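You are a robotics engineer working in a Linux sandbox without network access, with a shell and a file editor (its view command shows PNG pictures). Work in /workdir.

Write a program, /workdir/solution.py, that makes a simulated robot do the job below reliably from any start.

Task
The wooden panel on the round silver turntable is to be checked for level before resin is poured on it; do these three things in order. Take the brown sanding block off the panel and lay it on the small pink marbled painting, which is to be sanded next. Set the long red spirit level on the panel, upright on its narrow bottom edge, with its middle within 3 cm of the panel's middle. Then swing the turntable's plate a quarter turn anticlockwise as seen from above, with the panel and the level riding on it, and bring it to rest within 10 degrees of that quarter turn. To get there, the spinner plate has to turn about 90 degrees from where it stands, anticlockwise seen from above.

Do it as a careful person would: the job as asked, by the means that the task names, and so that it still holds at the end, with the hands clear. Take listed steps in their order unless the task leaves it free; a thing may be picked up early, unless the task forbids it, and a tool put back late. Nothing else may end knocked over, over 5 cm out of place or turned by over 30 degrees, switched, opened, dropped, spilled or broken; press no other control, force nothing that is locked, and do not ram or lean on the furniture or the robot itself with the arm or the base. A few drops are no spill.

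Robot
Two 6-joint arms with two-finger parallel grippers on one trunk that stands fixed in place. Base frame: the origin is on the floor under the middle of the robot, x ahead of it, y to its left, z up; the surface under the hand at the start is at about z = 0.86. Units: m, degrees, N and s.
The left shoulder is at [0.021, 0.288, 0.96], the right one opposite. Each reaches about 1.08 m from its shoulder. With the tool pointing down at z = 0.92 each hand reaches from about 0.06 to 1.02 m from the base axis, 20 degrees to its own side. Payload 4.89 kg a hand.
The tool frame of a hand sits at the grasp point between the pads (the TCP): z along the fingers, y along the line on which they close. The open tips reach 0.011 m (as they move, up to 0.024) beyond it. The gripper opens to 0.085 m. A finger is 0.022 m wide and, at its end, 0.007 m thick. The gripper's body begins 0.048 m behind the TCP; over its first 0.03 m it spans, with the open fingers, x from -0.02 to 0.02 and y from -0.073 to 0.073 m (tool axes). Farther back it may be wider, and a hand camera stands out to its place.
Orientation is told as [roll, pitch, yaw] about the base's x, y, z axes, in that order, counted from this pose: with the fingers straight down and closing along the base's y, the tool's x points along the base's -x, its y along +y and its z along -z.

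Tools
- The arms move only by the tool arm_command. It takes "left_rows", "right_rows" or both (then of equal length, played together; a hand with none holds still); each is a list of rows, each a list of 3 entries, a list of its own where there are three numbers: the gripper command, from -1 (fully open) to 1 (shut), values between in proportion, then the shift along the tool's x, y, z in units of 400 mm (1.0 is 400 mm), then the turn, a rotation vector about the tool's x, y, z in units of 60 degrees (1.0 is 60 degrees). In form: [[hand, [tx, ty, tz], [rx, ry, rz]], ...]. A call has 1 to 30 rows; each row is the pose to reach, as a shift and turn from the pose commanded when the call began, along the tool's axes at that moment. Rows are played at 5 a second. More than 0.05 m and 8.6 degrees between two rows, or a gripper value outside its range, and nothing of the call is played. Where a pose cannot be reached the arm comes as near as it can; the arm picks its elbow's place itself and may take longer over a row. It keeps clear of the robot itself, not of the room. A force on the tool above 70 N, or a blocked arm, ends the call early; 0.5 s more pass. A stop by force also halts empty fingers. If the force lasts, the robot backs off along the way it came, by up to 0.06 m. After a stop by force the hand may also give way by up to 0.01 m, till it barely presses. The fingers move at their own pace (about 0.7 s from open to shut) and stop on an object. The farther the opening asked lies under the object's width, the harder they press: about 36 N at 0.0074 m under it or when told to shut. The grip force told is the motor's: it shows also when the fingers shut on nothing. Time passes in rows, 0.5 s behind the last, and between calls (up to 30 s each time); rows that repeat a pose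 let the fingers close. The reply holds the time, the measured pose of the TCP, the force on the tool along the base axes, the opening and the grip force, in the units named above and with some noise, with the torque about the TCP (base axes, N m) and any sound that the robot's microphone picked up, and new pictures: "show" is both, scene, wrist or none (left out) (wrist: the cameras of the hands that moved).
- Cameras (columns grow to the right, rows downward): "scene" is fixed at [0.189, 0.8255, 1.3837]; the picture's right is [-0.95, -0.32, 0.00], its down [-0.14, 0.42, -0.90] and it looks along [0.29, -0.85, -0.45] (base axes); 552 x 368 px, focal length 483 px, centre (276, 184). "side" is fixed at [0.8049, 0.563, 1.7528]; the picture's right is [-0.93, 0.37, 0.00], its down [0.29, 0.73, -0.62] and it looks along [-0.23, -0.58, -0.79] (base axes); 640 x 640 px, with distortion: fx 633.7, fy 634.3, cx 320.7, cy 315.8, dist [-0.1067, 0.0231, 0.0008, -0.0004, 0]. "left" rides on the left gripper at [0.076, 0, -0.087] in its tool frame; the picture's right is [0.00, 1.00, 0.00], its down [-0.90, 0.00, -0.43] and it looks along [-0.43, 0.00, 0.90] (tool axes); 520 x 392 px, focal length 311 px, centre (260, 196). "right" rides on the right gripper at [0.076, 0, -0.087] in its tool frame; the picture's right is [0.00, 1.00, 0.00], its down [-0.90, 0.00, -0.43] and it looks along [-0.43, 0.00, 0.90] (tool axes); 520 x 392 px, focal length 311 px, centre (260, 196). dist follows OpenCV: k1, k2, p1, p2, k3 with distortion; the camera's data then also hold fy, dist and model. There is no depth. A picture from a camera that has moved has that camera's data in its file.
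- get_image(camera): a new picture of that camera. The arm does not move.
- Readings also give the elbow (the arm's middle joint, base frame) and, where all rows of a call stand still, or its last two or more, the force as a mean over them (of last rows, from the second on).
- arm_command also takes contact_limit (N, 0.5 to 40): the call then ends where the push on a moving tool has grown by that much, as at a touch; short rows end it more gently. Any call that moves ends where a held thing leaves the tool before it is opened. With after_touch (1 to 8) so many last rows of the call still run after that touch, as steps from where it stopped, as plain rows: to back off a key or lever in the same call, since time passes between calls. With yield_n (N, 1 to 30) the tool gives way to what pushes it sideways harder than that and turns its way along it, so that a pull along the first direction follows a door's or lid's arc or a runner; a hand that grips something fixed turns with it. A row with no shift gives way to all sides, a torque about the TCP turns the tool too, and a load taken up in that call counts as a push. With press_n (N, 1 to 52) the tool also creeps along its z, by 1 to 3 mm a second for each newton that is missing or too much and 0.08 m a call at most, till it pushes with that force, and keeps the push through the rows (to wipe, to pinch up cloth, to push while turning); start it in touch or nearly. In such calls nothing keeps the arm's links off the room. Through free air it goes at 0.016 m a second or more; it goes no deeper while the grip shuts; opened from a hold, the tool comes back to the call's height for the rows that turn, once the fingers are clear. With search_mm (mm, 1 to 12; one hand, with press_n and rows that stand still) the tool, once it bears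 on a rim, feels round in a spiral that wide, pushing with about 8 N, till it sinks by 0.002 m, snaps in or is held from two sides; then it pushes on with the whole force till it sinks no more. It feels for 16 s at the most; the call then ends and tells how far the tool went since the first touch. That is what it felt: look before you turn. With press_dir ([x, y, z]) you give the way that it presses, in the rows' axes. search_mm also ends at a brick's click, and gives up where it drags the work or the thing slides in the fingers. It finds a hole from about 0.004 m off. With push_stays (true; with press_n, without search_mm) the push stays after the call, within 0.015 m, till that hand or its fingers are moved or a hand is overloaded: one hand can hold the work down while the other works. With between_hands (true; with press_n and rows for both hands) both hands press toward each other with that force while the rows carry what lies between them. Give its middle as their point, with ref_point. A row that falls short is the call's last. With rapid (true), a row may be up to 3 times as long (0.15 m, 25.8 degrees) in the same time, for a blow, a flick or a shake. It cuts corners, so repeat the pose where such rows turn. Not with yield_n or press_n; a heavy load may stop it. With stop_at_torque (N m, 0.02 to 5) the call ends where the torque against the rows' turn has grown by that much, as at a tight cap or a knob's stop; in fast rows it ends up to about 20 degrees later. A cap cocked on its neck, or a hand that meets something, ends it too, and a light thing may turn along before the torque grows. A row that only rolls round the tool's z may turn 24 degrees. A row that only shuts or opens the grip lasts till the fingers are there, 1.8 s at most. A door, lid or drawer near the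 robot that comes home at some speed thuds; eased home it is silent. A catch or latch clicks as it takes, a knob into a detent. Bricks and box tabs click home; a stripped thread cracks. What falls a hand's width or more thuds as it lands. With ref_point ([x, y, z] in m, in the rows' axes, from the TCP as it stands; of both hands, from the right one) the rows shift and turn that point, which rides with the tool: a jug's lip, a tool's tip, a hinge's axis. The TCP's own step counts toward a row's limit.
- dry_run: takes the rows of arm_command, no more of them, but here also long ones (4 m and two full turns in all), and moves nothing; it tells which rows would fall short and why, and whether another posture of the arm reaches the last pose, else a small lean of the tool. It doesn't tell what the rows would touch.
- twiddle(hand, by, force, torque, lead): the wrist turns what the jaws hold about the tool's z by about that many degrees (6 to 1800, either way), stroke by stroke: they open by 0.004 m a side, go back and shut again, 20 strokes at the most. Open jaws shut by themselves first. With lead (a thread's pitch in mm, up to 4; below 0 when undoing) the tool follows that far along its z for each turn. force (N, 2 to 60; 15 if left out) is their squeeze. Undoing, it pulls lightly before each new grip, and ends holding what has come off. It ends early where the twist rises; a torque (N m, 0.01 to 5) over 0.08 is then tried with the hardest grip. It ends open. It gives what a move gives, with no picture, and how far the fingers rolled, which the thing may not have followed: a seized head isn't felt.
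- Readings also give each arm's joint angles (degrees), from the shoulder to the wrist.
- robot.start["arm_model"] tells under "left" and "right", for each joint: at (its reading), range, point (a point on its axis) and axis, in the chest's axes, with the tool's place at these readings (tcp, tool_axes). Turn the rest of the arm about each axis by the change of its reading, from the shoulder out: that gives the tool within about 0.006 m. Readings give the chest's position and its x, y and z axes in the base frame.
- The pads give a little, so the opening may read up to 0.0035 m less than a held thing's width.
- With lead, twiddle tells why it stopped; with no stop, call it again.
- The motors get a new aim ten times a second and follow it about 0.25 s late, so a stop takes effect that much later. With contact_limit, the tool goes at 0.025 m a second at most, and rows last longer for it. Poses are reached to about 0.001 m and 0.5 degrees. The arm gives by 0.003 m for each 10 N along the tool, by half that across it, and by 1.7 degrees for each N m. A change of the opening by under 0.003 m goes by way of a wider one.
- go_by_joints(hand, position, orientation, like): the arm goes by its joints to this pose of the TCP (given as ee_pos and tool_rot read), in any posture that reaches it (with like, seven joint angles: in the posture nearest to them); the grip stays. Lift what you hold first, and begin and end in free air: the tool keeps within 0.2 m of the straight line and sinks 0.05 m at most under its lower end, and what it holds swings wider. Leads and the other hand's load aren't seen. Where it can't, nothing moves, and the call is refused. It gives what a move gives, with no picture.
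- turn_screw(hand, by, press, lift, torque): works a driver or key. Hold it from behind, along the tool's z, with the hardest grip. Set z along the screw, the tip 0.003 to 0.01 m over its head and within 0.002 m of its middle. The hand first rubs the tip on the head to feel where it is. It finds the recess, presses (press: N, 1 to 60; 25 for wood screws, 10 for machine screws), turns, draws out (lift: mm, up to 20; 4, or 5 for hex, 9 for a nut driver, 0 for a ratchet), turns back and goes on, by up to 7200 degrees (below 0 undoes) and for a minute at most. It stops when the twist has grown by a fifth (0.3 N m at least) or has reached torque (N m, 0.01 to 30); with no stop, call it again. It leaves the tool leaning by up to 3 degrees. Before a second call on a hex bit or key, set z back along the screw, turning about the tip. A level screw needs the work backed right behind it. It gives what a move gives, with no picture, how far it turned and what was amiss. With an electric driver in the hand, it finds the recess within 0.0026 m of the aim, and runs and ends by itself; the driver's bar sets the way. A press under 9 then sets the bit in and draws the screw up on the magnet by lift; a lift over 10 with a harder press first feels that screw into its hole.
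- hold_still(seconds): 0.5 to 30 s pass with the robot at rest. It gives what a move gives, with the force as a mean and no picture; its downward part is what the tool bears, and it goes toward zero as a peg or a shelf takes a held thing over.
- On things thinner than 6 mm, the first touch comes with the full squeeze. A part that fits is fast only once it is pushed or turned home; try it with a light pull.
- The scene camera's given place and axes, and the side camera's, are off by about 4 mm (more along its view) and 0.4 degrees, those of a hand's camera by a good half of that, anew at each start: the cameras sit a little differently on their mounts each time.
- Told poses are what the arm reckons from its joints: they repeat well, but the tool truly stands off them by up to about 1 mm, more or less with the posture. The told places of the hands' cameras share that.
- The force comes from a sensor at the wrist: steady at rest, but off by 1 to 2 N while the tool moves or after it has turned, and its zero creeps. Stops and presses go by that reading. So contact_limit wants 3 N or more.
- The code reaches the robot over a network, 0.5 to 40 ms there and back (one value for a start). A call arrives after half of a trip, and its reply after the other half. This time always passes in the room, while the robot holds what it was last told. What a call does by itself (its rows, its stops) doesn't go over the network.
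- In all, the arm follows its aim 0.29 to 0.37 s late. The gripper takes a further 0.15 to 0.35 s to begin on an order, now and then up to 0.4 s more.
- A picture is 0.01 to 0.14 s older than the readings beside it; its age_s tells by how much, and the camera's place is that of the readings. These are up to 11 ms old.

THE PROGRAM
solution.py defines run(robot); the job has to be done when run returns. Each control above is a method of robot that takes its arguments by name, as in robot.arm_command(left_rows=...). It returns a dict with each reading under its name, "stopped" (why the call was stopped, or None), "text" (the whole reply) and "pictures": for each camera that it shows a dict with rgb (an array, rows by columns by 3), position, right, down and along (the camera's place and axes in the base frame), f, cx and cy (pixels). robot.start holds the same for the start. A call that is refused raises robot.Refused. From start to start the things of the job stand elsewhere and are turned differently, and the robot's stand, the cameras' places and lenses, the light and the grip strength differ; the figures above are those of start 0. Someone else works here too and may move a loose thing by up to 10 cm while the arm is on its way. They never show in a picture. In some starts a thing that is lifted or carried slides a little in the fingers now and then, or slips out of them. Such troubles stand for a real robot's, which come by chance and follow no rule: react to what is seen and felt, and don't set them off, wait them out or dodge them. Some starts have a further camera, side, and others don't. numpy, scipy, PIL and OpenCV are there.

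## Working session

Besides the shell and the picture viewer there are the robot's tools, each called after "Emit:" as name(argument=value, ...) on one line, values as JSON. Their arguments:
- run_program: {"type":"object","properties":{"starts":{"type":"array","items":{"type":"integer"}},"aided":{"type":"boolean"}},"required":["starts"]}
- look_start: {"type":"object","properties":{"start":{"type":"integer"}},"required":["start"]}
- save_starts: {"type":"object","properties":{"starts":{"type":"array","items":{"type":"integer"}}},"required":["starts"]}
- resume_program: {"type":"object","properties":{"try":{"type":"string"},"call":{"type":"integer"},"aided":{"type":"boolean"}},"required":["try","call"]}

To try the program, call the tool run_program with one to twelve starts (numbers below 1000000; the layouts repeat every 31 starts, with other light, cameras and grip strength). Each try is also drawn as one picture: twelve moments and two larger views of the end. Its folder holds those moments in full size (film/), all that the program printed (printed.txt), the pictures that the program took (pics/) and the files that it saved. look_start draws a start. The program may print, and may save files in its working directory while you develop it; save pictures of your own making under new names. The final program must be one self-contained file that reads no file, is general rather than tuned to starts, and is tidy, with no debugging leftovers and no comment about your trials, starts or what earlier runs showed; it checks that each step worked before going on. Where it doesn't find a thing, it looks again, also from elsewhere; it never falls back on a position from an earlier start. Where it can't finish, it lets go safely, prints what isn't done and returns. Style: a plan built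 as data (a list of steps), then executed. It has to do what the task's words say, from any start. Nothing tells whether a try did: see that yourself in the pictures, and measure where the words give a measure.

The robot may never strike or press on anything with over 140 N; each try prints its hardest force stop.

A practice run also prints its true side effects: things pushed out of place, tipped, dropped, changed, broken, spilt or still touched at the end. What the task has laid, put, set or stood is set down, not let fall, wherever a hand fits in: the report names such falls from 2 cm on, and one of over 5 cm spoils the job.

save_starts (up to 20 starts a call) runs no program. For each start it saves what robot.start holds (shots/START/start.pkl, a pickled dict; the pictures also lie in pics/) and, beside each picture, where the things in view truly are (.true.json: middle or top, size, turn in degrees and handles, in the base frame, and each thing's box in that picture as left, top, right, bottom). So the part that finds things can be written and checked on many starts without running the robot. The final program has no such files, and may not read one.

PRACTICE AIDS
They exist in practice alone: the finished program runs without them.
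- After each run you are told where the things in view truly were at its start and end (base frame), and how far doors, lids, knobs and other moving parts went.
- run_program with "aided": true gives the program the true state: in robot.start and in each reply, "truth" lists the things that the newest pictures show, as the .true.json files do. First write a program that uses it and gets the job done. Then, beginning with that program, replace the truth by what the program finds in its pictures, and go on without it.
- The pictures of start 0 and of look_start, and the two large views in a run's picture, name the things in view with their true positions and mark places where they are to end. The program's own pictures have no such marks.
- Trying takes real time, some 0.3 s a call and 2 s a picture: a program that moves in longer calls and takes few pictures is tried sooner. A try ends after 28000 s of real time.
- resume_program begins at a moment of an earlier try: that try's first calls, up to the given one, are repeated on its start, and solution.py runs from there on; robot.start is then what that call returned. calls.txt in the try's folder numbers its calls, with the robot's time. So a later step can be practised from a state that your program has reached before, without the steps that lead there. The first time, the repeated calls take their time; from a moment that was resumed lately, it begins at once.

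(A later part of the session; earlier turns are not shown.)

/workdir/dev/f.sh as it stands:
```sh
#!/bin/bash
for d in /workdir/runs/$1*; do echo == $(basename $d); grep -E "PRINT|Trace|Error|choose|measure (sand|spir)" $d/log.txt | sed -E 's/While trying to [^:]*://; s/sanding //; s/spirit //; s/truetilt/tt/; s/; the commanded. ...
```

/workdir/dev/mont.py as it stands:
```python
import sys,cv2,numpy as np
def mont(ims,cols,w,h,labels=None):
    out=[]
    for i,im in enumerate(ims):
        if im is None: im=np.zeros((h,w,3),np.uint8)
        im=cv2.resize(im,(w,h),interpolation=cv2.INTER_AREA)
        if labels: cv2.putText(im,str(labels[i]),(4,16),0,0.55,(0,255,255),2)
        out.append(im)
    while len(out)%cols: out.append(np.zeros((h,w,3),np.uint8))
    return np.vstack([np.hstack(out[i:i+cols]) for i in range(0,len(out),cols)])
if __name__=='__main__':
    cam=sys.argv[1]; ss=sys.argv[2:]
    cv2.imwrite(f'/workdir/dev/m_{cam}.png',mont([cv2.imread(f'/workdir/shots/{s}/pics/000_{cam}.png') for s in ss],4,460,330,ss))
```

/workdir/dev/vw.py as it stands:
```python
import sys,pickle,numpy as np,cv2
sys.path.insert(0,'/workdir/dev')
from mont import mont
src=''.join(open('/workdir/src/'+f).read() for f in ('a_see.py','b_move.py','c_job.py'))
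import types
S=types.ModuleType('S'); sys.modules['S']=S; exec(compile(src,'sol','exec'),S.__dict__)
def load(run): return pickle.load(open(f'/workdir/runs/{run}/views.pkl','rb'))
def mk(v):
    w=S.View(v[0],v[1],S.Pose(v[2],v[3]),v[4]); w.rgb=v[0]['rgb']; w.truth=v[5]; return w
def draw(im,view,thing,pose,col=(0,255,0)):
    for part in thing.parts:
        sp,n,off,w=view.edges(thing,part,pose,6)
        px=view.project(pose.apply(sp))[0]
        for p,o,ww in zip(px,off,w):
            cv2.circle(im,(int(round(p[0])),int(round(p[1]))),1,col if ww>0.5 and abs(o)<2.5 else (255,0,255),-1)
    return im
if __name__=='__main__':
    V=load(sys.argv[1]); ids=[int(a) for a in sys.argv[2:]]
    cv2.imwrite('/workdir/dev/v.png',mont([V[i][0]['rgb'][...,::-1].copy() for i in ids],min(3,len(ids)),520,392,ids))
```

Emit:
run_program(starts=[31,37,38,39,40,41,42,43], aided=true)

```text
start 31: the program ran to its end; ended at 307 s after 227 calls; force stops 0; side effects: none; picture: runs/008_start31/film.png
truly, at the start (base frame, m): sanding block middle [0.7, -0.24, 0.957], turned -90.0 degrees; small painting middle [0.673, 0.072, 0.869], turned -15.0 degrees; spirit level middle [0.479, 0.169, 0.886], turned -90.0 degrees; wood panel middle [0.7, -0.24, 0.933], turned -160.0 degrees; spinner plate middle [0.7, -0.24, 0.918], turned to 0.0 degrees (shut 0.0, open 360.0); bottle warmer dial middle [0.591, 0.288, 0.891], turned to 0.0 degrees (shut 0.0, open 90.0); bottle warmer middle [0.68, 0.35, 0.902], turned -90.0 degrees; paint spinner middle [0.7, -0.24, 0.885], turned -160.0 degrees; masking tape middle [0.56, -0.52, 0.872], turned -90.0 degrees; charm mould middle [0.505, 0.47, 0.869], turned -90.0 degrees; bottle warmer plug middle [0.938, 0.26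, 1.03], turned -90.0 degrees; bottle warmer cord middle [0.876, 0.28, 0.894]
truly, at the end (base frame, m): sanding block middle [0.671, 0.071, 0.893], turned 39.0 degrees; small painting middle [0.673, 0.072, 0.869], turned -15.0 degrees; spirit level middle [0.701, -0.239, 0.968], turned -71.0 degrees; wood panel middle [0.7, -0.24, 0.933], turned -72.0 degrees; spinner plate middle [0.7, -0.24, 0.918], turned to 88.2 degrees (shut 0.0, open 360.0); masking tape middle [0.56, -0.52, 0.872], turned -90.0 degrees; paint spinner middle [0.7, -0.24, 0.885], turned -160.0 degrees
truly, parts that move: spinner plate turns from 0 (shut) to 360 (open) degrees: 0 at the start, 0 to 88.3 on the way, 88.2 at the end; bottle warmer dial turns from 0 (shut) to 90 (open) degrees: 0 at the start, 0 to 0 on the way, 0 at the end; ultraviolet lamp key slides from 0 (shut) to 3 (open) mm: -0 at the start, -0 to -0 on the way, -0 at the end

start 37: the program ran to its end; ended at 334 s after 253 calls; force stops 0; side effects: none; picture: runs/008_start37/film.png
truly, at the start (base frame, m): sanding block middle [0.6, -0.14, 0.957], turned -90.0 degrees; small painting middle [0.673, 0.157, 0.869], turned 140.0 degrees; spirit level middle [0.376, 0.037, 0.886], turned -90.0 degrees; wood panel middle [0.6, -0.14, 0.933], turned -160.0 degrees; spinner plate middle [0.6, -0.14, 0.918], turned to 0.0 degrees (shut 0.0, open 360.0); bottle warmer dial middle [0.491, 0.388, 0.891], turned to 0.0 degrees (shut 0.0, open 90.0); paint spinner middle [0.6, -0.14, 0.885], turned -160.0 degrees; bottle warmer middle [0.58, 0.45, 0.902], turned -90.0 degrees; bottle warmer plug middle [0.838, 0.36, 1.03], turned -90.0 degrees; masking tape middle [0.46, -0.42, 0.872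], turned -90.0 degrees; bottle warmer cord middle [0.776, 0.38, 0.894]
truly, at the end (base frame, m): sanding block middle [0.674, 0.158, 0.893], turned -137.0 degrees; small painting middle [0.673, 0.157, 0.869], turned 140.0 degrees; spirit level middle [0.601, -0.137, 0.968], turned -71.0 degrees; wood panel middle [0.6, -0.14, 0.933], turned -70.0 degrees; spinner plate middle [0.6, -0.14, 0.918], turned to 90.0 degrees (shut 0.0, open 360.0); masking tape middle [0.46, -0.42, 0.872], turned -90.0 degrees; paint spinner middle [0.6, -0.14, 0.885], turned -160.0 degrees
truly, parts that move: spinner plate turns from 0 (shut) to 360 (open) degrees: 0 at the start, 0 to 90 on the way, 90 at the end; bottle warmer dial turns from 0 (shut) to 90 (open) degrees: 0 at the start, 0 to 0 on the way, 0 at the end

start 38: the program ran to its end; ended at 622 s after 620 calls; force stops 0; side effects: none; picture: runs/008_start38/film.png
truly, at the start (base frame, m): sanding block middle [0.65, -0.24, 0.957], turned -90.0 degrees; small painting middle [0.745, 0.047, 0.869], turned -13.0 degrees; spirit level middle [0.467, -0.032, 0.886], turned -90.0 degrees; wood panel middle [0.65, -0.24, 0.933], turned -160.0 degrees; spinner plate middle [0.65, -0.24, 0.918], turned to 0.0 degrees (shut 0.0, open 360.0); bottle warmer dial middle [0.541, 0.288, 0.891], turned to 0.0 degrees (shut 0.0, open 90.0); paint spinner middle [0.65, -0.24, 0.885], turned -160.0 degrees; masking tape middle [0.51, -0.52, 0.872], turned -90.0 degrees; bottle warmer middle [0.63, 0.35, 0.902], turned -90.0 degrees; bottle warmer plug middle [0.888, 0.26, 1.03], turned -90.0 degrees; bottle warmer cord middle [0.826, 0.28, 0.894]
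truly, at the end (base frame, m): sanding block middle [0.716, -0.067, 0.915], turned 74.0 degrees; small painting middle [0.745, 0.047, 0.869], turned -13.0 degrees; spirit level middle [0.467, -0.032, 0.886], turned -90.0 degrees; wood panel middle [0.65, -0.241, 0.933], turned -158.0 degrees; spinner plate middle [0.65, -0.241, 0.918], turned to 1.7 degrees (shut 0.0, open 360.0); masking tape middle [0.51, -0.52, 0.872], turned -90.0 degrees; paint spinner middle [0.65, -0.241, 0.885], turned -160.0 degrees
truly, parts that move: spinner plate turns from 0 (shut) to 360 (open) degrees: 0 at the start, 0 to 1.7 on the way, 1.7 at the end; bottle warmer dial turns from 0 (shut) to 90 (open) degrees: 0 at the start, 0 to 0 on the way, 0 at the end; ultraviolet lamp key slides from 0 (shut) to 3 (open) mm: -0 at the start, -0 to -0 on the way, -0 at the end; ultraviolet lamp drawer slides from 0 (shut) to 110 (open) mm: 0 at the start, 0 to 0 on the way, 0 at the end

start 39: the program ran to its end; ended at 420 s after 288 calls; force stops 0; side effects: none; picture: runs/008_start39/film.png
truly, at the start (base frame, m): sanding block middle [0.6, -0.14, 0.957], turned -90.0 degrees; small painting middle [0.691, 0.2, 0.869], turned 121.0 degrees; spirit level middle [0.384, 0.13, 0.886], turned -90.0 degrees; wood panel middle [0.6, -0.14, 0.933], turned -160.0 degrees; spinner plate middle [0.6, -0.14, 0.918], turned to 0.0 degrees (shut 0.0, open 360.0); paint spinner middle [0.6, -0.14, 0.885], turned -160.0 degrees; bottle warmer dial middle [0.491, 0.388, 0.891], turned to 0.0 degrees (shut 0.0, open 90.0); bottle warmer middle [0.58, 0.45, 0.902], turned -90.0 degrees; masking tape middle [0.46, -0.42, 0.872], turned -90.0 degrees; bottle warmer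 plug middle [0.838, 0.36, 1.03], turned -90.0 degrees; bottle warmer cord middle [0.776, 0.38, 0.894]
truly, at the end (base frame, m): sanding block middle [0.695, 0.203, 0.893], turned -135.0 degrees; small painting middle [0.691, 0.2, 0.869], turned 121.0 degrees; spirit level middle [0.6, -0.14, 0.968], turned -71.0 degrees; wood panel middle [0.601, -0.14, 0.933], turned -71.0 degrees; spinner plate middle [0.6, -0.14, 0.918], turned to 89.1 degrees (shut 0.0, open 360.0); masking tape middle [0.46, -0.42, 0.872], turned -90.0 degrees; paint spinner middle [0.6, -0.14, 0.885], turned -160.0 degrees
truly, parts that move: spinner plate turns from 0 (shut) to 360 (open) degrees: 0 at the start, -10.9 to 89.1 on the way, 89.1 at the end; bottle warmer dial turns from 0 (shut) to 90 (open) degrees: 0 at the start, 0 to 0 on the way, 0 at the end

start 40: the program ran to its end; ended at 504 s after 414 calls; force stops 0; side effects: none; picture: runs/008_start40/film.png
truly, at the start (base frame, m): sanding block middle [0.65, -0.19, 0.957], turned -90.0 degrees; small painting middle [0.616, 0.096, 0.869], turned 1.0 degrees; spirit level middle [0.434, 0.227, 0.886], turned -90.0 degrees; wood panel middle [0.65, -0.19, 0.933], turned -160.0 degrees; spinner plate middle [0.65, -0.19, 0.918], turned to 0.0 degrees (shut 0.0, open 360.0); bottle warmer dial middle [0.541, 0.338, 0.891], turned to 0.0 degrees (shut 0.0, open 90.0); paint spinner middle [0.65, -0.19, 0.885], turned -160.0 degrees; bottle warmer middle [0.63, 0.4, 0.902], turned -90.0 degrees; masking tape middle [0.51, -0.47, 0.872], turned -90.0 degrees; bottle warmer plug middle [0.888, 0.31, 1.03], turned -90.0 degrees; bottle warmer cord middle [0.826, 0.33, 0.894]
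truly, at the end (base frame, m): sanding block middle [0.631, -0.022, 0.93], turned -89.0 degrees; small painting middle [0.616, 0.096, 0.869], turned 1.0 degrees; spirit level middle [0.434, 0.227, 0.886], turned -90.0 degrees; wood panel middle [0.65, -0.19, 0.933], turned -160.0 degrees; spinner plate middle [0.65, -0.19, 0.918], turned to -0.2 degrees (shut 0.0, open 360.0); masking tape middle [0.51, -0.47, 0.872], turned -90.0 degrees; paint spinner middle [0.65, -0.19, 0.885], turned -160.0 degrees
truly, parts that move: spinner plate turns from 0 (shut) to 360 (open) degrees: 0 at the start, -0.2 to 2 on the way, -0.2 at the end; bottle warmer dial turns from 0 (shut) to 90 (open) degrees: 0 at the start, 0 to 0 on the way, 0 at the end; ultraviolet lamp key slides from 0 (shut) to 3 (open) mm: -0 at the start, -0 to -0 on the way, -0 at the end; ultraviolet lamp drawer slides from 0 (shut) to 110 (open) mm: 0 at the start, 0 to 0 on the way, 0 at the end

start 41: the program ran to its end; ended at 288 s after 215 calls; force stops 0; side effects: none; picture: runs/008_start41/film.png
truly, at the start (base frame, m): sanding block middle [0.65, -0.19, 0.957], turned -90.0 degrees; small painting middle [0.652, 0.134, 0.869], turned -90.0 degrees; spirit level middle [0.455, 0.071, 0.886], turned -90.0 degrees; wood panel middle [0.65, -0.19, 0.933], turned -160.0 degrees; spinner plate middle [0.65, -0.19, 0.918], turned to 0.0 degrees (shut 0.0, open 360.0); bottle warmer dial middle [0.541, 0.338, 0.891], turned to 0.0 degrees (shut 0.0, open 90.0); bottle warmer middle [0.63, 0.4, 0.902], turned -90.0 degrees; paint spinner middle [0.65, -0.19, 0.885], turned -160.0 degrees; masking tape middle [0.51, -0.47, 0.872], turned -90.0 degrees; bottle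 warmer plug middle [0.888, 0.31, 1.03], turned -90.0 degrees; bottle warmer cord middle [0.826, 0.33, 0.894]
truly, at the end (base frame, m): sanding block middle [0.653, 0.135, 0.893], turned 43.0 degrees; small painting middle [0.652, 0.134, 0.869], turned -90.0 degrees; spirit level middle [0.65, -0.187, 0.968], turned -70.0 degrees; wood panel middle [0.65, -0.19, 0.933], turned -69.0 degrees; spinner plate middle [0.65, -0.19, 0.918], turned to 90.7 degrees (shut 0.0, open 360.0); masking tape middle [0.51, -0.47, 0.872], turned -90.0 degrees; paint spinner middle [0.65, -0.19, 0.885], turned -160.0 degrees
truly, parts that move: spinner plate turns from 0 (shut) to 360 (open) degrees: 0 at the start, -11.1 to 90.7 on the way, 90.7 at the end; bottle warmer dial turns from 0 (shut) to 90 (open) degrees: 0 at the start, 0 to 0 on the way, 0 at the end

start 42: the program ran to its end; ended at 457 s after 330 calls; force stops 0; side effects: none; picture: runs/008_start42/film.png
truly, at the start (base frame, m): sanding block middle [0.6, -0.19, 0.957], turned -90.0 degrees; small painting middle [0.577, 0.113, 0.869], turned -68.0 degrees; spirit level middle [0.395, 0.112, 0.886], turned -90.0 degrees; wood panel middle [0.6, -0.19, 0.933], turned -160.0 degrees; spinner plate middle [0.6, -0.19, 0.918], turned to 0.0 degrees (shut 0.0, open 360.0); paint spinner middle [0.6, -0.19, 0.885], turned -160.0 degrees; bottle warmer dial middle [0.491, 0.338, 0.891], turned to 0.0 degrees (shut 0.0, open 90.0); masking tape middle [0.46, -0.47, 0.872], turned -90.0 degrees; bottle warmer plug middle [0.838, 0.31, 1.03], turned -90.0 degrees; bottle warmer middle [0.58, 0.4, 0.902], turned -90.0 degrees; bottle warmer cord middle [0.776, 0.33, 0.894]; charm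 mould middle [0.405, 0.52, 0.869], turned -90.0 degrees
truly, at the end (base frame, m): sanding block middle [0.579, 0.117, 0.893], turned -134.0 degrees; small painting middle [0.576, 0.114, 0.869], turned -68.0 degrees; spirit level middle [0.599, -0.186, 0.968], turned 111.0 degrees; wood panel middle [0.6, -0.19, 0.933], turned -69.0 degrees; spinner plate middle [0.6, -0.19, 0.918], turned to 90.8 degrees (shut 0.0, open 360.0); masking tape middle [0.46, -0.47, 0.872], turned -90.0 degrees; paint spinner middle [0.6, -0.19, 0.885], turned -160.0 degrees
truly, parts that move: spinner plate turns from 0 (shut) to 360 (open) degrees: 0 at the start, -1.1 to 90.8 on the way, 90.8 at the end; bottle warmer dial turns from 0 (shut) to 90 (open) degrees: 0 at the start, 0 to 0 on the way, 0 at the end; ultraviolet lamp key slides from 0 (shut) to 3 (open) mm: -0 at the start, -0 to -0 on the way, -0 at the end

start 43: the program ran to its end; ended at 301 s after 226 calls; force stops 0; side effects: warmer was pushed out of place; picture: runs/008_start43/film.png
truly, at the start (base frame, m): sanding block middle [0.65, -0.24, 0.957], turned -90.0 degrees; small painting middle [0.763, 0.048, 0.869], turned -2.0 degrees; spirit level middle [0.515, 0.158, 0.886], turned -90.0 degrees; wood panel middle [0.65, -0.24, 0.933], turned -160.0 degrees; spinner plate middle [0.65, -0.24, 0.918], turned to 0.0 degrees (shut 0.0, open 360.0); bottle warmer dial middle [0.541, 0.288, 0.891], turned to 0.0 degrees (shut 0.0, open 90.0); bottle warmer middle [0.63, 0.35, 0.902], turned -90.0 degrees; bottle warmer plug middle [0.888, 0.26, 1.03], turned -90.0 degrees; paint spinner middle [0.65, -0.24, 0.885], turned -160.0 degrees; masking tape middle [0.51,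 -0.52, 0.872], turned -90.0 degrees; bottle warmer cord middle [0.826, 0.28, 0.894]; charm mould middle [0.455, 0.47, 0.869], turned -90.0 degrees; ultraviolet lamp plug middle [0.888, 0.58, 1.03], turned -90.0 degrees
truly, at the end (base frame, m): sanding block middle [0.765, 0.043, 0.893], turned -147.0 degrees; small painting middle [0.763, 0.048, 0.869], turned -2.0 degrees; spirit level middle [0.654, -0.235, 0.968], turned -67.0 degrees; wood panel middle [0.65, -0.24, 0.933], turned -68.0 degrees; spinner plate middle [0.65, -0.24, 0.918], turned to 92.3 degrees (shut 0.0, open 360.0); masking tape middle [0.51, -0.52, 0.872], turned -90.0 degrees; paint spinner middle [0.65, -0.24, 0.885], turned -160.0 degrees
truly, parts that move: spinner plate turns from 0 (shut) to 360 (open) degrees: 0 at the start, -0.6 to 92.3 on the way, 92.3 at the end; bottle warmer dial turns from 0 (shut) to 90 (open) degrees: 0 at the start, 0 to 0.2 on the way, 0.1 at the end; ultraviolet lamp key slides from 0 (shut) to 3 (open) mm: -0 at the start, -0 to -0 on the way, -0 at the end; ultraviolet lamp drawer slides from 0 (shut) to 110 (open) mm: 0 at the start, 0 to 0 on the way, 0 at the end
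```

```bash
cd /workdir; bash dev/f.sh 008 18
```

```text
== 008_start31
 19   19.8  measure block [6, 7] [0.701, -0.240, 0.953] y88.9 t8.5 score 0.82 ERR [2, -1, -3] y-1.1 tt 0
 27   26.9 choose_grasp [0.700, -0.241, 0.957] y89.4 t0.0 tool [0.0, 0.0, 0.01] lean 5 open 0.085 crowd 0.000
 41   47.1 PRINT FAULT dropped block (2, 0.623)
 57   66.1  measure block [17, 18] [0.788, -0.049, 0.887] y39.1 t12.0 score 0.73 ERR [-5, -1, 4] y-1.9 tt 162
 65   73.4  measure block [19, 20, 21] [0.793, -0.047, 0.880] y40.7 t16.3 score 0.71 ERR [0, 0, -4] y-0.3 tt 162
 66   73.4 choose_grasp [0.793, -0.047, 0.880] y40.7 t16.3 tool [0.0, 0.0, 0.01] lean 5 open 0.085 crowd 0.000
 94  109.6  measure block [29, 30] [0.670, 0.070, 0.888] y38.8 t0.2 score 0.86 ERR [0, 0, -4] y-0.2 tt 180
105  122.2 choose_grasp [0.478, 0.169, 0.886] y90.1 t0.0 tool [0.0, 0.0, 0.004] lean 0 open 0.048 crowd 0.000
120  149.1 PRINT FAULT dropped level (3, 0.897)
148  182.9  measure block [49, 50] [0.671, 0.070, 0.888] y38.9 t0.2 score 0.85 ERR [0, 0, -5] y-0.1 tt 180
159  195.5 choose_grasp [0.477, 0.218, 0.886] y89.9 t0.0 tool [0.0, 0.0, 0.004] lean 0 open 0.048 crowd 0.000
200  258.8  measure block [68, 69] [0.670, 0.070, 0.888] y38.9 t0.2 score 0.85 ERR [0, -1, -5] y-0.1 tt 180
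227  307.1 PRINT All steps are done and checked.
== 008_start37
 21   19.9 choose_grasp [0.600, -0.140, 0.957] y89.6 t0.0 tool [0.0, 0.0, 0.01] lean 6 open 0.085 crowd 0.000
 31   34.8 PRINT  stopped in row 5 (right hand): the held thing left the tool
 48   55.5 choose_grasp [0.600, -0.140, 0.957] y89.5 t0.1 tool [0.0, 0.0, 0.01] lean 6 open 0.085 crowd 0.000
 59   71.6 PRINT FAULT dropped block (2, 0.335)
 76   92.8 choose_grasp [0.627, -0.141, 0.957] y90.5 t0.1 tool [0.0, 0.0, 0.01] lean 6 open 0.085 crowd 0.000
116  140.9  measure level [34] [0.358, 0.135, 0.818] y100.8 t149.7 score 0.70 ERR [-18, 98, -67] y10.8 tt 0
129  155.2 choose_grasp [0.376, 0.037, 0.886] y89.9 t0.0 tool [0.0, 0.0, 0.004] lean 0 open 0.048 crowd 0.000
144  180.7 PRINT FAULT dropped level (3, 0.559)
189  231.5 choose_grasp [0.376, 0.201, 0.886] y90.0 t0.0 tool [0.0, 0.0, 0.004] lean 0 open 0.048 crowd 0.000
253  333.9 PRINT All steps are done and checked.
== 008_start38
 21   21.2 choose_grasp [0.649, -0.238, 0.957] y90.1 t0.0 tool [0.0, 0.0, 0.01] lean 5 open 0.085 crowd 0.000
 35   41.0 PRINT FAULT dropped block (2, 0.601)
 53   60.2  measure block [14, 15] [0.717, -0.066, 0.916] y76.6 t90.0 score 0.75 ERR [1, 1, 1] y0.6 tt 90
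 61   68.4  measure block [16, 17, 18] [0.744, 0.569, 0.859] y84.7 t73.9 score 0.63 ERR [28, 638, -56] y8.7 tt 90
 71   73.5  measure block [19] [0.715, -0.067, 0.917] y77.5 t90.0 score 0.78 ERR [-1, 1, 2] y1.5 tt 90
 77   79.7  measure block [20, 21] [0.771, 0.484, 0.895] y7.2 t15.3 score 0.58 ERR [54, 553, -20] y21.2 tt 90
 91   94.5  measure block [25] [0.717, -0.069, 0.916] y75.6 t90.0 score 0.67 ERR [1, -2, 2] y-0.4 tt 90
 97  101.0  measure block [26, 27] [0.756, 0.343, 0.956] y-179.9 t0.0 score 0.62 ERR [39, 411, 41] y14.1 tt 90
107  110.4  measure block [28, 29, 30] [0.820, 0.447, 0.877] y-175.2 t0.0 score 0.14 ERR [103, 516, -37] y18.8 tt 90
110  114.9  measure block [31] [0.742, -0.068, 0.892] y168.0 t90.0 score 0.77 ERR [26, -1, -23] y2.0 tt 90
116  121.4  measure block [32, 33] [0.744, -0.07, 0.900] y-11.7 t85.1 score 0.54 ERR [28, -2, -15] y2.3 tt 90
124  128.8  measure block [34, 35, 36] [0.72, -0.068, 0.915] y76.0 t90.0 score 0.76 ERR [3, 0, 1] y0.0 tt 90
131  128.8 choose_grasp [0.72, -0.068, 0.915] y-104.0 t90.0 tool [0.035, 0.0, 0.01] lean -55 open 0.085 crowd 0.000
141  148.8 PRINT  the right hand fell short.
165  179.1  measure block [46, 47] [0.743, 0.555, 0.889] y94.0 t31.9 score 0.77 ERR [27, 622, -25] y20.0 tt 90
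175  184.6  measure block [48] [0.712, -0.068, 0.919] y75.9 t90.0 score 0.81 ERR [-3, -1, 4] y1.9 tt 90
181  190.4  measure block [49, 50] [0.756, 0.351, 0.953] y179.0 t0.0 score 0.64 ERR [40, 419, 39] y15.0 tt 90
191  199.8  measure block [51, 52, 53] [0.814, 0.440, 0.885] y-174.9 t0.0 score 0.13 ERR [98, 508, -29] y21.1 tt 90
== 008_start39
 21   20.6 choose_grasp [0.598, -0.140, 0.957] y89.5 t0.0 tool [0.0, 0.0, 0.011] lean 13 open 0.085 crowd 0.000
 35   40.4 PRINT FAULT dropped block (2, 0.511)
 53   60.9  measure block [14, 15] [0.633, 0.027, 0.912] y61.2 t46.3 score 0.78 ERR [-2, 2, -2] y1.2 tt 46
 61   68.5  measure block [16, 17, 18] [0.634, 0.026, 0.910] y60.4 t46.4 score 0.79 ERR [-1, 1, -4] y0.4 tt 46
 62   68.5 choose_grasp [0.634, 0.026, 0.910] y60.4 t46.4 tool [0.0, 0.0, 0.012] lean 28 open 0.085 crowd 0.000
102  117.2 choose_grasp [0.385, 0.131, 0.886] y89.9 t0.0 tool [0.0, 0.0, 0.004] lean 0 open 0.048 crowd 0.000
117  142.1 PRINT FAULT dropped level (3, 0.375)
138  170.0  measure level [41, 42] [0.536, 0.120, 0.917] y116.5 t93.5 score 0.87 ERR [-4, 2, 2] y-0.5 tt 91
146  180.7  measure level [43, 44, 45] [0.551, 0.127, 0.909] y117.8 t92.9 score 0.73 ERR [-1, 3, -5] y-0.2 tt 93
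147  180.7 choose_grasp [0.551, 0.127, 0.909] y-62.2 t92.9 tool [-0.03, -0.015, 0.0] lean 0 open 1.078 crowd 0.000
194  266.7 choose_grasp [0.381, 0.135, 0.887] y90.3 t0.4 tool [0.0, 0.0, 0.004] lean 0 open 0.048 crowd 0.000
204  285.4 PRINT  stopped in row 8 (right hand): the held thing left the tool
226  315.2 choose_grasp [0.381, 0.136, 0.886] y90.1 t0.0 tool [0.0, 0.0, 0.004] lean 0 open 0.048 crowd 0.000
288  419.7 PRINT All steps are done and checked.
== 008_start40
 20   19.9 choose_grasp [0.650, -0.191, 0.957] y89.4 t0.0 tool [0.0, 0.0, 0.01] lean 5 open 0.085 crowd 0.000
 34   40.3 PRINT FAULT dropped block (2, 0.679)
 50   60.0  measure block [14, 15] [0.747, 0.475, 0.94] y164.8 t0.0 score 0.56 ERR [115, 496, 9] y-16.2 tt 95
 56   63.5 PRINT  the right hand fell short.
 69   78.2  measure block [18, 19] [0.736, 0.456, 0.950] y-13.0 t0.0 score 0.50 ERR [104, 476, 20] y-14.0 tt 95
 81   87.5  measure block [20, 21, 22] [0.759, 0.445, 0.931] y-0.2 t0.0 score 0.12 ERR [127, 466, 0] y-1.2 tt 95
 84   92.5  measure block [23] [0.626, -0.023, 0.958] y120.1 t83.6 score 0.70 ERR [-6, -3, 27] y29.1 tt 95
 89   99.7  measure block [24, 25] [0.604, 0.022, 0.789] y114.9 t78.3 score 0.47 ERR [-29, 42, -142] y23.9 tt 95
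 96  106.8  measure block [26, 27, 28] [0.636, -0.029, 0.942] y110.1 t82.3 score 0.54 ERR [3, -9, 12] y19.1 tt 95
103  114.0  measure block [29, 30, 31] [0.628, -0.008, 0.938] y109.1 t84.3 score 0.52 ERR [-5, 11, 8] y18.1 tt 95
106  119.7  measure block [32] [0.628, -0.003, 0.947] y95.1 t0.0 score 0.73 ERR [-4, 16, 16] y4.1 tt 95
111  126.6  measure block [33, 34] [0.523, 0.734, 0.913] y94.8 t34.7 score 0.79 ERR [-109, 754, -17] y3.8 tt 95
121  131.1  measure block [35] [0.724, -0.022, 0.871] y171.0 t9.6 score 0.73 ERR [91, -2, -60] y-10.0 tt 95
127  137.6  measure block [36, 37] [0.632, -0.020, 0.93] y90.5 t95.3 score 0.85 ERR [-1, 0, -1] y-0.5 tt 95
135  147.6  measure block [38, 39, 40] [0.634, -0.020, 0.929] y88.8 t95.7 score 0.77 ERR [2, -1, -1] y-2.2 tt 95
136  147.6 choose_grasp [0.634, -0.020, 0.929] y-91.2 t95.7 tool [0.035, 0.0, 0.01] lean -55 open 0.085 crowd 0.000
147  170.0 PRINT  the right hand fell short.
170  200.1  measure block [50, 51] [0.766, 0.667, 0.859] y84.0 t20.4 score 0.79 ERR [133, 689, -70] y-7.0 tt 94
== 008_start41
 20   20.0 choose_grasp [0.651, -0.187, 0.957] y89.4 t0.0 tool [0.0, 0.0, 0.01] lean 5 open 0.085 crowd 0.000
 34   39.2 PRINT FAULT dropped block (2, 0.661)
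 51   58.7  measure block [14, 15] [0.625, 0.099, 0.891] y125.6 t0.0 score 0.92 ERR [3, 5, -1] y-0.4 tt 180
 52   58.7 choose_grasp [0.625, 0.099, 0.893] y125.6 t0.0 tool [0.0, 0.0, 0.01] lean 5 open 0.085 crowd 0.000
 81   95.5  measure block [23, 24] [0.656, 0.137, 0.893] y43.1 t0.1 score 0.89 ERR [3, 2, 1] y0.1 tt 180
 92  107.1 choose_grasp [0.457, 0.071, 0.886] y89.9 t0.0 tool [0.0, 0.0, 0.004] lean 0 open 0.048 crowd 0.000
107  132.7 PRINT FAULT dropped level (3, 0.740)
132  163.6  measure block [40, 41] [0.656, 0.137, 0.894] y43.1 t0.1 score 0.88 ERR [3, 2, 1] y0.1 tt 180
151  183.7 choose_grasp [0.458, 0.183, 0.886] y89.6 t0.0 tool [0.0, 0.0, 0.004] lean 0 open 0.048 crowd 0.000
188  240.6  measure block [60, 61] [0.656, 0.137, 0.894] y43.1 t0.0 score 0.89 ERR [3, 2, 1] y0.1 tt 180
215  288.3 PRINT All steps are done and checked.
== 008_start42
 19   19.4 choose_grasp [0.600, -0.186, 0.957] y89.4 t0.0 tool [0.0, 0.0, 0.01] lean 5 open 0.085 crowd 0.000
 33   38.5 PRINT FAULT dropped block (2, 0.417)
 48   59.5  measure block [14, 15] [0.711, 0.716, 0.964] y64.8 t37.2 score 0.64 ERR [84, 745, 51] y-24.2 tt 52
 58   63.4  measure block [16] [0.659, 0.000, 0.854] y-170.6 t42.5 score 0.63 ERR [32, 30, -59] y10.4 tt 52
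 63   68.8  measure block [17, 18] [0.629, -0.026, 0.911] y89.9 t51.2 score 0.80 ERR [3, 2, -3] y0.9 tt 52
 70   77.8  measure block [19, 20, 21] [0.626, -0.024, 0.913] y89.7 t50.8 score 0.73 ERR [-1, 4, 0] y0.7 tt 52
 71   77.8 choose_grasp [0.626, -0.024, 0.913] y89.7 t50.8 tool [0.0, 0.0, 0.012] lean 20 open 0.085 crowd 0.000
107  122.0  measure level [33] [0.377, -0.055, 0.770] y93.4 t161.2 score 0.72 ERR [-17, -167, -116] y3.4 tt 0
110  127.7  measure level [34] [0.401, 0.109, 0.890] y90.5 t180.0 score 0.82 ERR [6, -3, 5] y0.5 tt 0
116  134.7 choose_grasp [0.399, 0.112, 0.886] y90.0 t0.0 tool [0.0, 0.0, 0.004] lean 0 open 0.048 crowd 0.000
131  159.9 PRINT FAULT dropped level (3, 0.601)
176  212.5 choose_grasp [0.400, 0.245, 0.886] y89.7 t0.0 tool [0.0, 0.0, 0.004] lean 0 open 0.048 crowd 0.000
186  231.9 PRINT  stopped in row 8 (right hand): the held thing left the tool
209  259.8  measure level [64, 65] [0.358, 0.245, 0.871] y90.3 t90.0 score 0.87 ERR [5, 3, 0] y0.3 tt 90
219  268.3  measure level [66, 67, 68] [0.357, 0.246, 0.871] y90.2 t90.0 score 0.81 ERR [3, 3, 1] y0.2 tt 90
220  268.3 choose_grasp [0.357, 0.246, 0.871] y90.2 t90.0 tool [-0.03, -0.015, 0.0] lean 0 open 1.078 crowd 0.003
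267  352.8 choose_grasp [0.405, 0.115, 0.886] y90.4 t0.0 tool [0.0, 0.0, 0.004] lean 0 open 0.048 crowd 0.000
330  456.9 PRINT All steps are done and checked.
== 008_start43
 21   20.6 choose_grasp [0.654, -0.238, 0.957] y89.4 t0.0 tool [0.0, 0.0, 0.01] lean 7 open 0.085 crowd 0.000
 35   39.4 PRINT FAULT dropped block (2, 0.330)
 60   66.4 choose_grasp [0.681, -0.183, 0.957] y81.4 t0.0 tool [0.0, 0.0, 0.01] lean 7 open 0.085 crowd 0.000
101  113.8 choose_grasp [0.516, 0.154, 0.886] y89.9 t0.0 tool [0.0, 0.0, 0.004] lean 0 open 0.048 crowd 0.000
116  139.9 PRINT FAULT dropped level (3, 0.839)
161  193.5 choose_grasp [0.514, 0.303, 0.886] y92.0 t0.0 tool [0.0, 0.0, 0.004] lean 0 open 0.048 crowd 0.000
226  300.8 PRINT All steps are done and checked.
```

```bash
cd /workdir; awk '$1>=114 && $1<=128' runs/008_start43/log.txt | cut -c1-150; echo; awk '$1>=131 && $1<=152' runs/008_start38/log.txt | cut -c1-190; python3 - <<'EOF'
import sys; sys.path.insert(0,'/workdir/dev')
from vw import *
ims=[];lb=[]
for d,ids in (('008_start43',[37,38]),('008_start38',[14,17,20,38]),('008_start40',[14,24,27,33,37,42])):
    V=load(d)
    for i in ids: ims.append(V[i][0]['rgb'][...,::-1].copy()); lb.append(f'{d[-2:]} {i}')
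cv2.imwrite('/workdir/dev/v.png',mont(ims,4,390,294,lb))
EOF
```

```text
114  134.2 watch [36] slide 1.0 pitch 0.0 ERR [0, 0, -1] y0.0 truetilt 0
115  138.5    mv r 18 [0.6457, -0.2093, 1.0034] [0.1, -0.2, 102.3] F [-0.8, -0.1, -0.7] w 0.0275 0.2 []
116  139.9    mv r 2 [0.6469, -0.2089, 1.0036] [0.1, -0.2, 102.3] F [-0.4, 0.6, -0.2] w 0.0219 40.7 []
116  139.9 PRINT FAULT dropped spirit level (3, 0.839596570990491)
116  139.9 PRINT While trying to stand the spirit level on the panel: test drop.
117  140.8    mv r 1 [0.6469, -0.2089, 1.0035] [0.1, -0.3, 102.3] F [-0.3, 1.1, 0.2] w 0.0219 40.4 []
118  140.8 watch [37] slide 23.8 pitch 16.8 ERR [30, -136, 38] y0.1 truetilt 16
119  142.8    mv r 6 [0.6462, -0.2091, 1.0779] [0.0, 0.3, 102.3] F [-0.2, -0.9, -5.3] w 0.0219 41.1 []
120  142.8 watch [38] slide 23.5 pitch 28.4 ERR [27, -128, 69] y0.1 truetilt 28
121  148.1    mv r 23 [0.5175, 0.1713, 1.0212] [0.9, -28.5, 90.5] F [-2.6, -0.2, -5.2] w 0.0219 40.6 []
122  148.1 watch [39] slide 23.5 pitch 28.4 ERR [4, -143, 31] y-1.2 truetilt 15
123  150.3    mv r 7 [0.5185, 0.1714, 0.9391] [0.3, -30.7, 91.0] F [-5.2, -0.8, -1.2] w 0.0224 40.6 []
124  150.3 watch [40] slide 23.5 pitch 28.4 ERR [5, -147, 11] y-1.0 truetilt 5
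125  152.2    mv r 6 [0.5179, 0.1698, 0.919] [0.0, -28.5, 90.0] F [-5.6, -1.1, -1.2] w 0.0228 40.4 []
126  152.2 watch [41] slide 23.5 pitch 28.4 ERR [5, -149, 4] y-2.2 truetilt 2
127  154.7    mv r 13 [0.5175, 0.17, 0.9076] [0.3, -29.1, 90.8] F [-2.2, 0.4, -2.3] w 0.0224 40.5 [('stopped in row 9 (right hand)', 'the force on the
128  154.7 watch [42] slide 34.7 pitch 28.4 ERR [6, -162, -1] y-1.2 truetilt 0
128  154.7 lower True

131  128.8 choose_grasp [0.72, -0.0683, 0.915] y-104.0 t90.0 tool [0.035, 0.0, 0.01] lean -55 open 0.085 crowd 0.0000
133  135.4    mv r 19 [0.7079, -0.12, 1.0696] [-0.1, -35.2, 76.3] F [-0.1, -0.7, 0.2] w 0.0853 0.0 []
134  137.1    mv r 5 [0.7068, -0.1206, 1.012] [-0.1, -35.2, 76.3] F [-0.4, -0.6, 0.6] w 0.0853 0.0 []
135  137.1  confirm sanding block [37] score 0.58 shift [-2.7, 4.7, 12.3] vial 0.00 ERR [0, 4, 12] y-1.8 truetilt 90
136  138.9    mv r 5 [0.7027, -0.1142, 1.0112] [0.2, -34.8, 74.0] F [-0.2, -0.8, 0.0] w 0.0853 0.0 []
137  142.8    mv r 16 [0.7141, -0.0738, 0.9497] [-0.3, -35.1, 74.3] F [0.0, 0.0, 0.5] w 0.0853 0.1 []
138  142.8  confirm sanding block [38] score 0.51 shift [-0.3, -1.4, -0.8] vial 0.00 ERR [0, 3, -1] y-4.6 truetilt 90
139  145.1    mv r 2 [0.7142, -0.074, 0.95] [-0.3, -35.1, 74.3] F [0.2, 0.1, 0.1] w 0.0626 37.8 []
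141  148.8    mv r 21 [0.7235, -0.0399, 0.9871] [-0.2, 36.3, 74.3] F [-0.4, 1.6, -0.3] w 0.0619 36.6 [('right hand out of reach, approached as far as the arm can', 'row 15 (row 15: joint 3 a
141  148.8 PRINT While trying to lay the sanding block on the painting: the right hand fell short.
142  149.7    mv r 1 [0.7236, -0.0398, 0.987] [-0.2, 36.2, 74.2] F [-0.3, 1.8, -0.5] w 0.0619 36.7 []
143  149.7 watch [40] slide 5.7 pitch 14.4 ERR [0, 1, -3] y0.1 truetilt 148
144  153.2    mv r 14 [0.7148, -0.0706, 0.983] [-0.4, -20.6, 74.3] F [0.4, 0.5, -0.2] w 0.0619 36.5 []
145  153.2 watch [41] slide 5.1 pitch 14.4 ERR [1, 3, 0] y-43.1 truetilt 91
146  155.0    mv r 5 [0.7149, -0.0706, 0.9638] [-0.4, -20.6, 74.3] F [0.0, -0.3, -0.2] w 0.0619 37.0 []
147  155.0 watch [42] slide 4.3 pitch 14.4 ERR [1, 2, 0] y-43.1 truetilt 91
148  157.7    mv r 14 [0.715, -0.0697, 0.952] [-0.2, -20.8, 74.2] F [0.0, 0.1, 0.5] w 0.0619 36.6 [('stopped in row 10 (right hand)', 'the force on the tool changed by as much as was asked; 
149  157.7 watch [43] slide 4.3 pitch 14.4 ERR [0, 2, 1] y17.3 truetilt 91
149  157.7 lower True
150  159.4    mv r 2 [0.715, -0.0698, 0.952] [-0.2, -20.8, 74.2] F [-0.2, 0.1, -0.2] w 0.0809 0.1 []
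151  161.5    mv r 7 [0.7077, -0.0939, 1.0173] [-0.2, -20.8, 74.2] F [-0.1, 0.5, -0.8] w 0.0809 0.0 []
152  163.3    mv r 6 [0.7025, -0.114, 1.0732] [-0.2, -20.8, 74.2] F [0.1, 0.1, -0.5] w 0.0809 0.0 []
```

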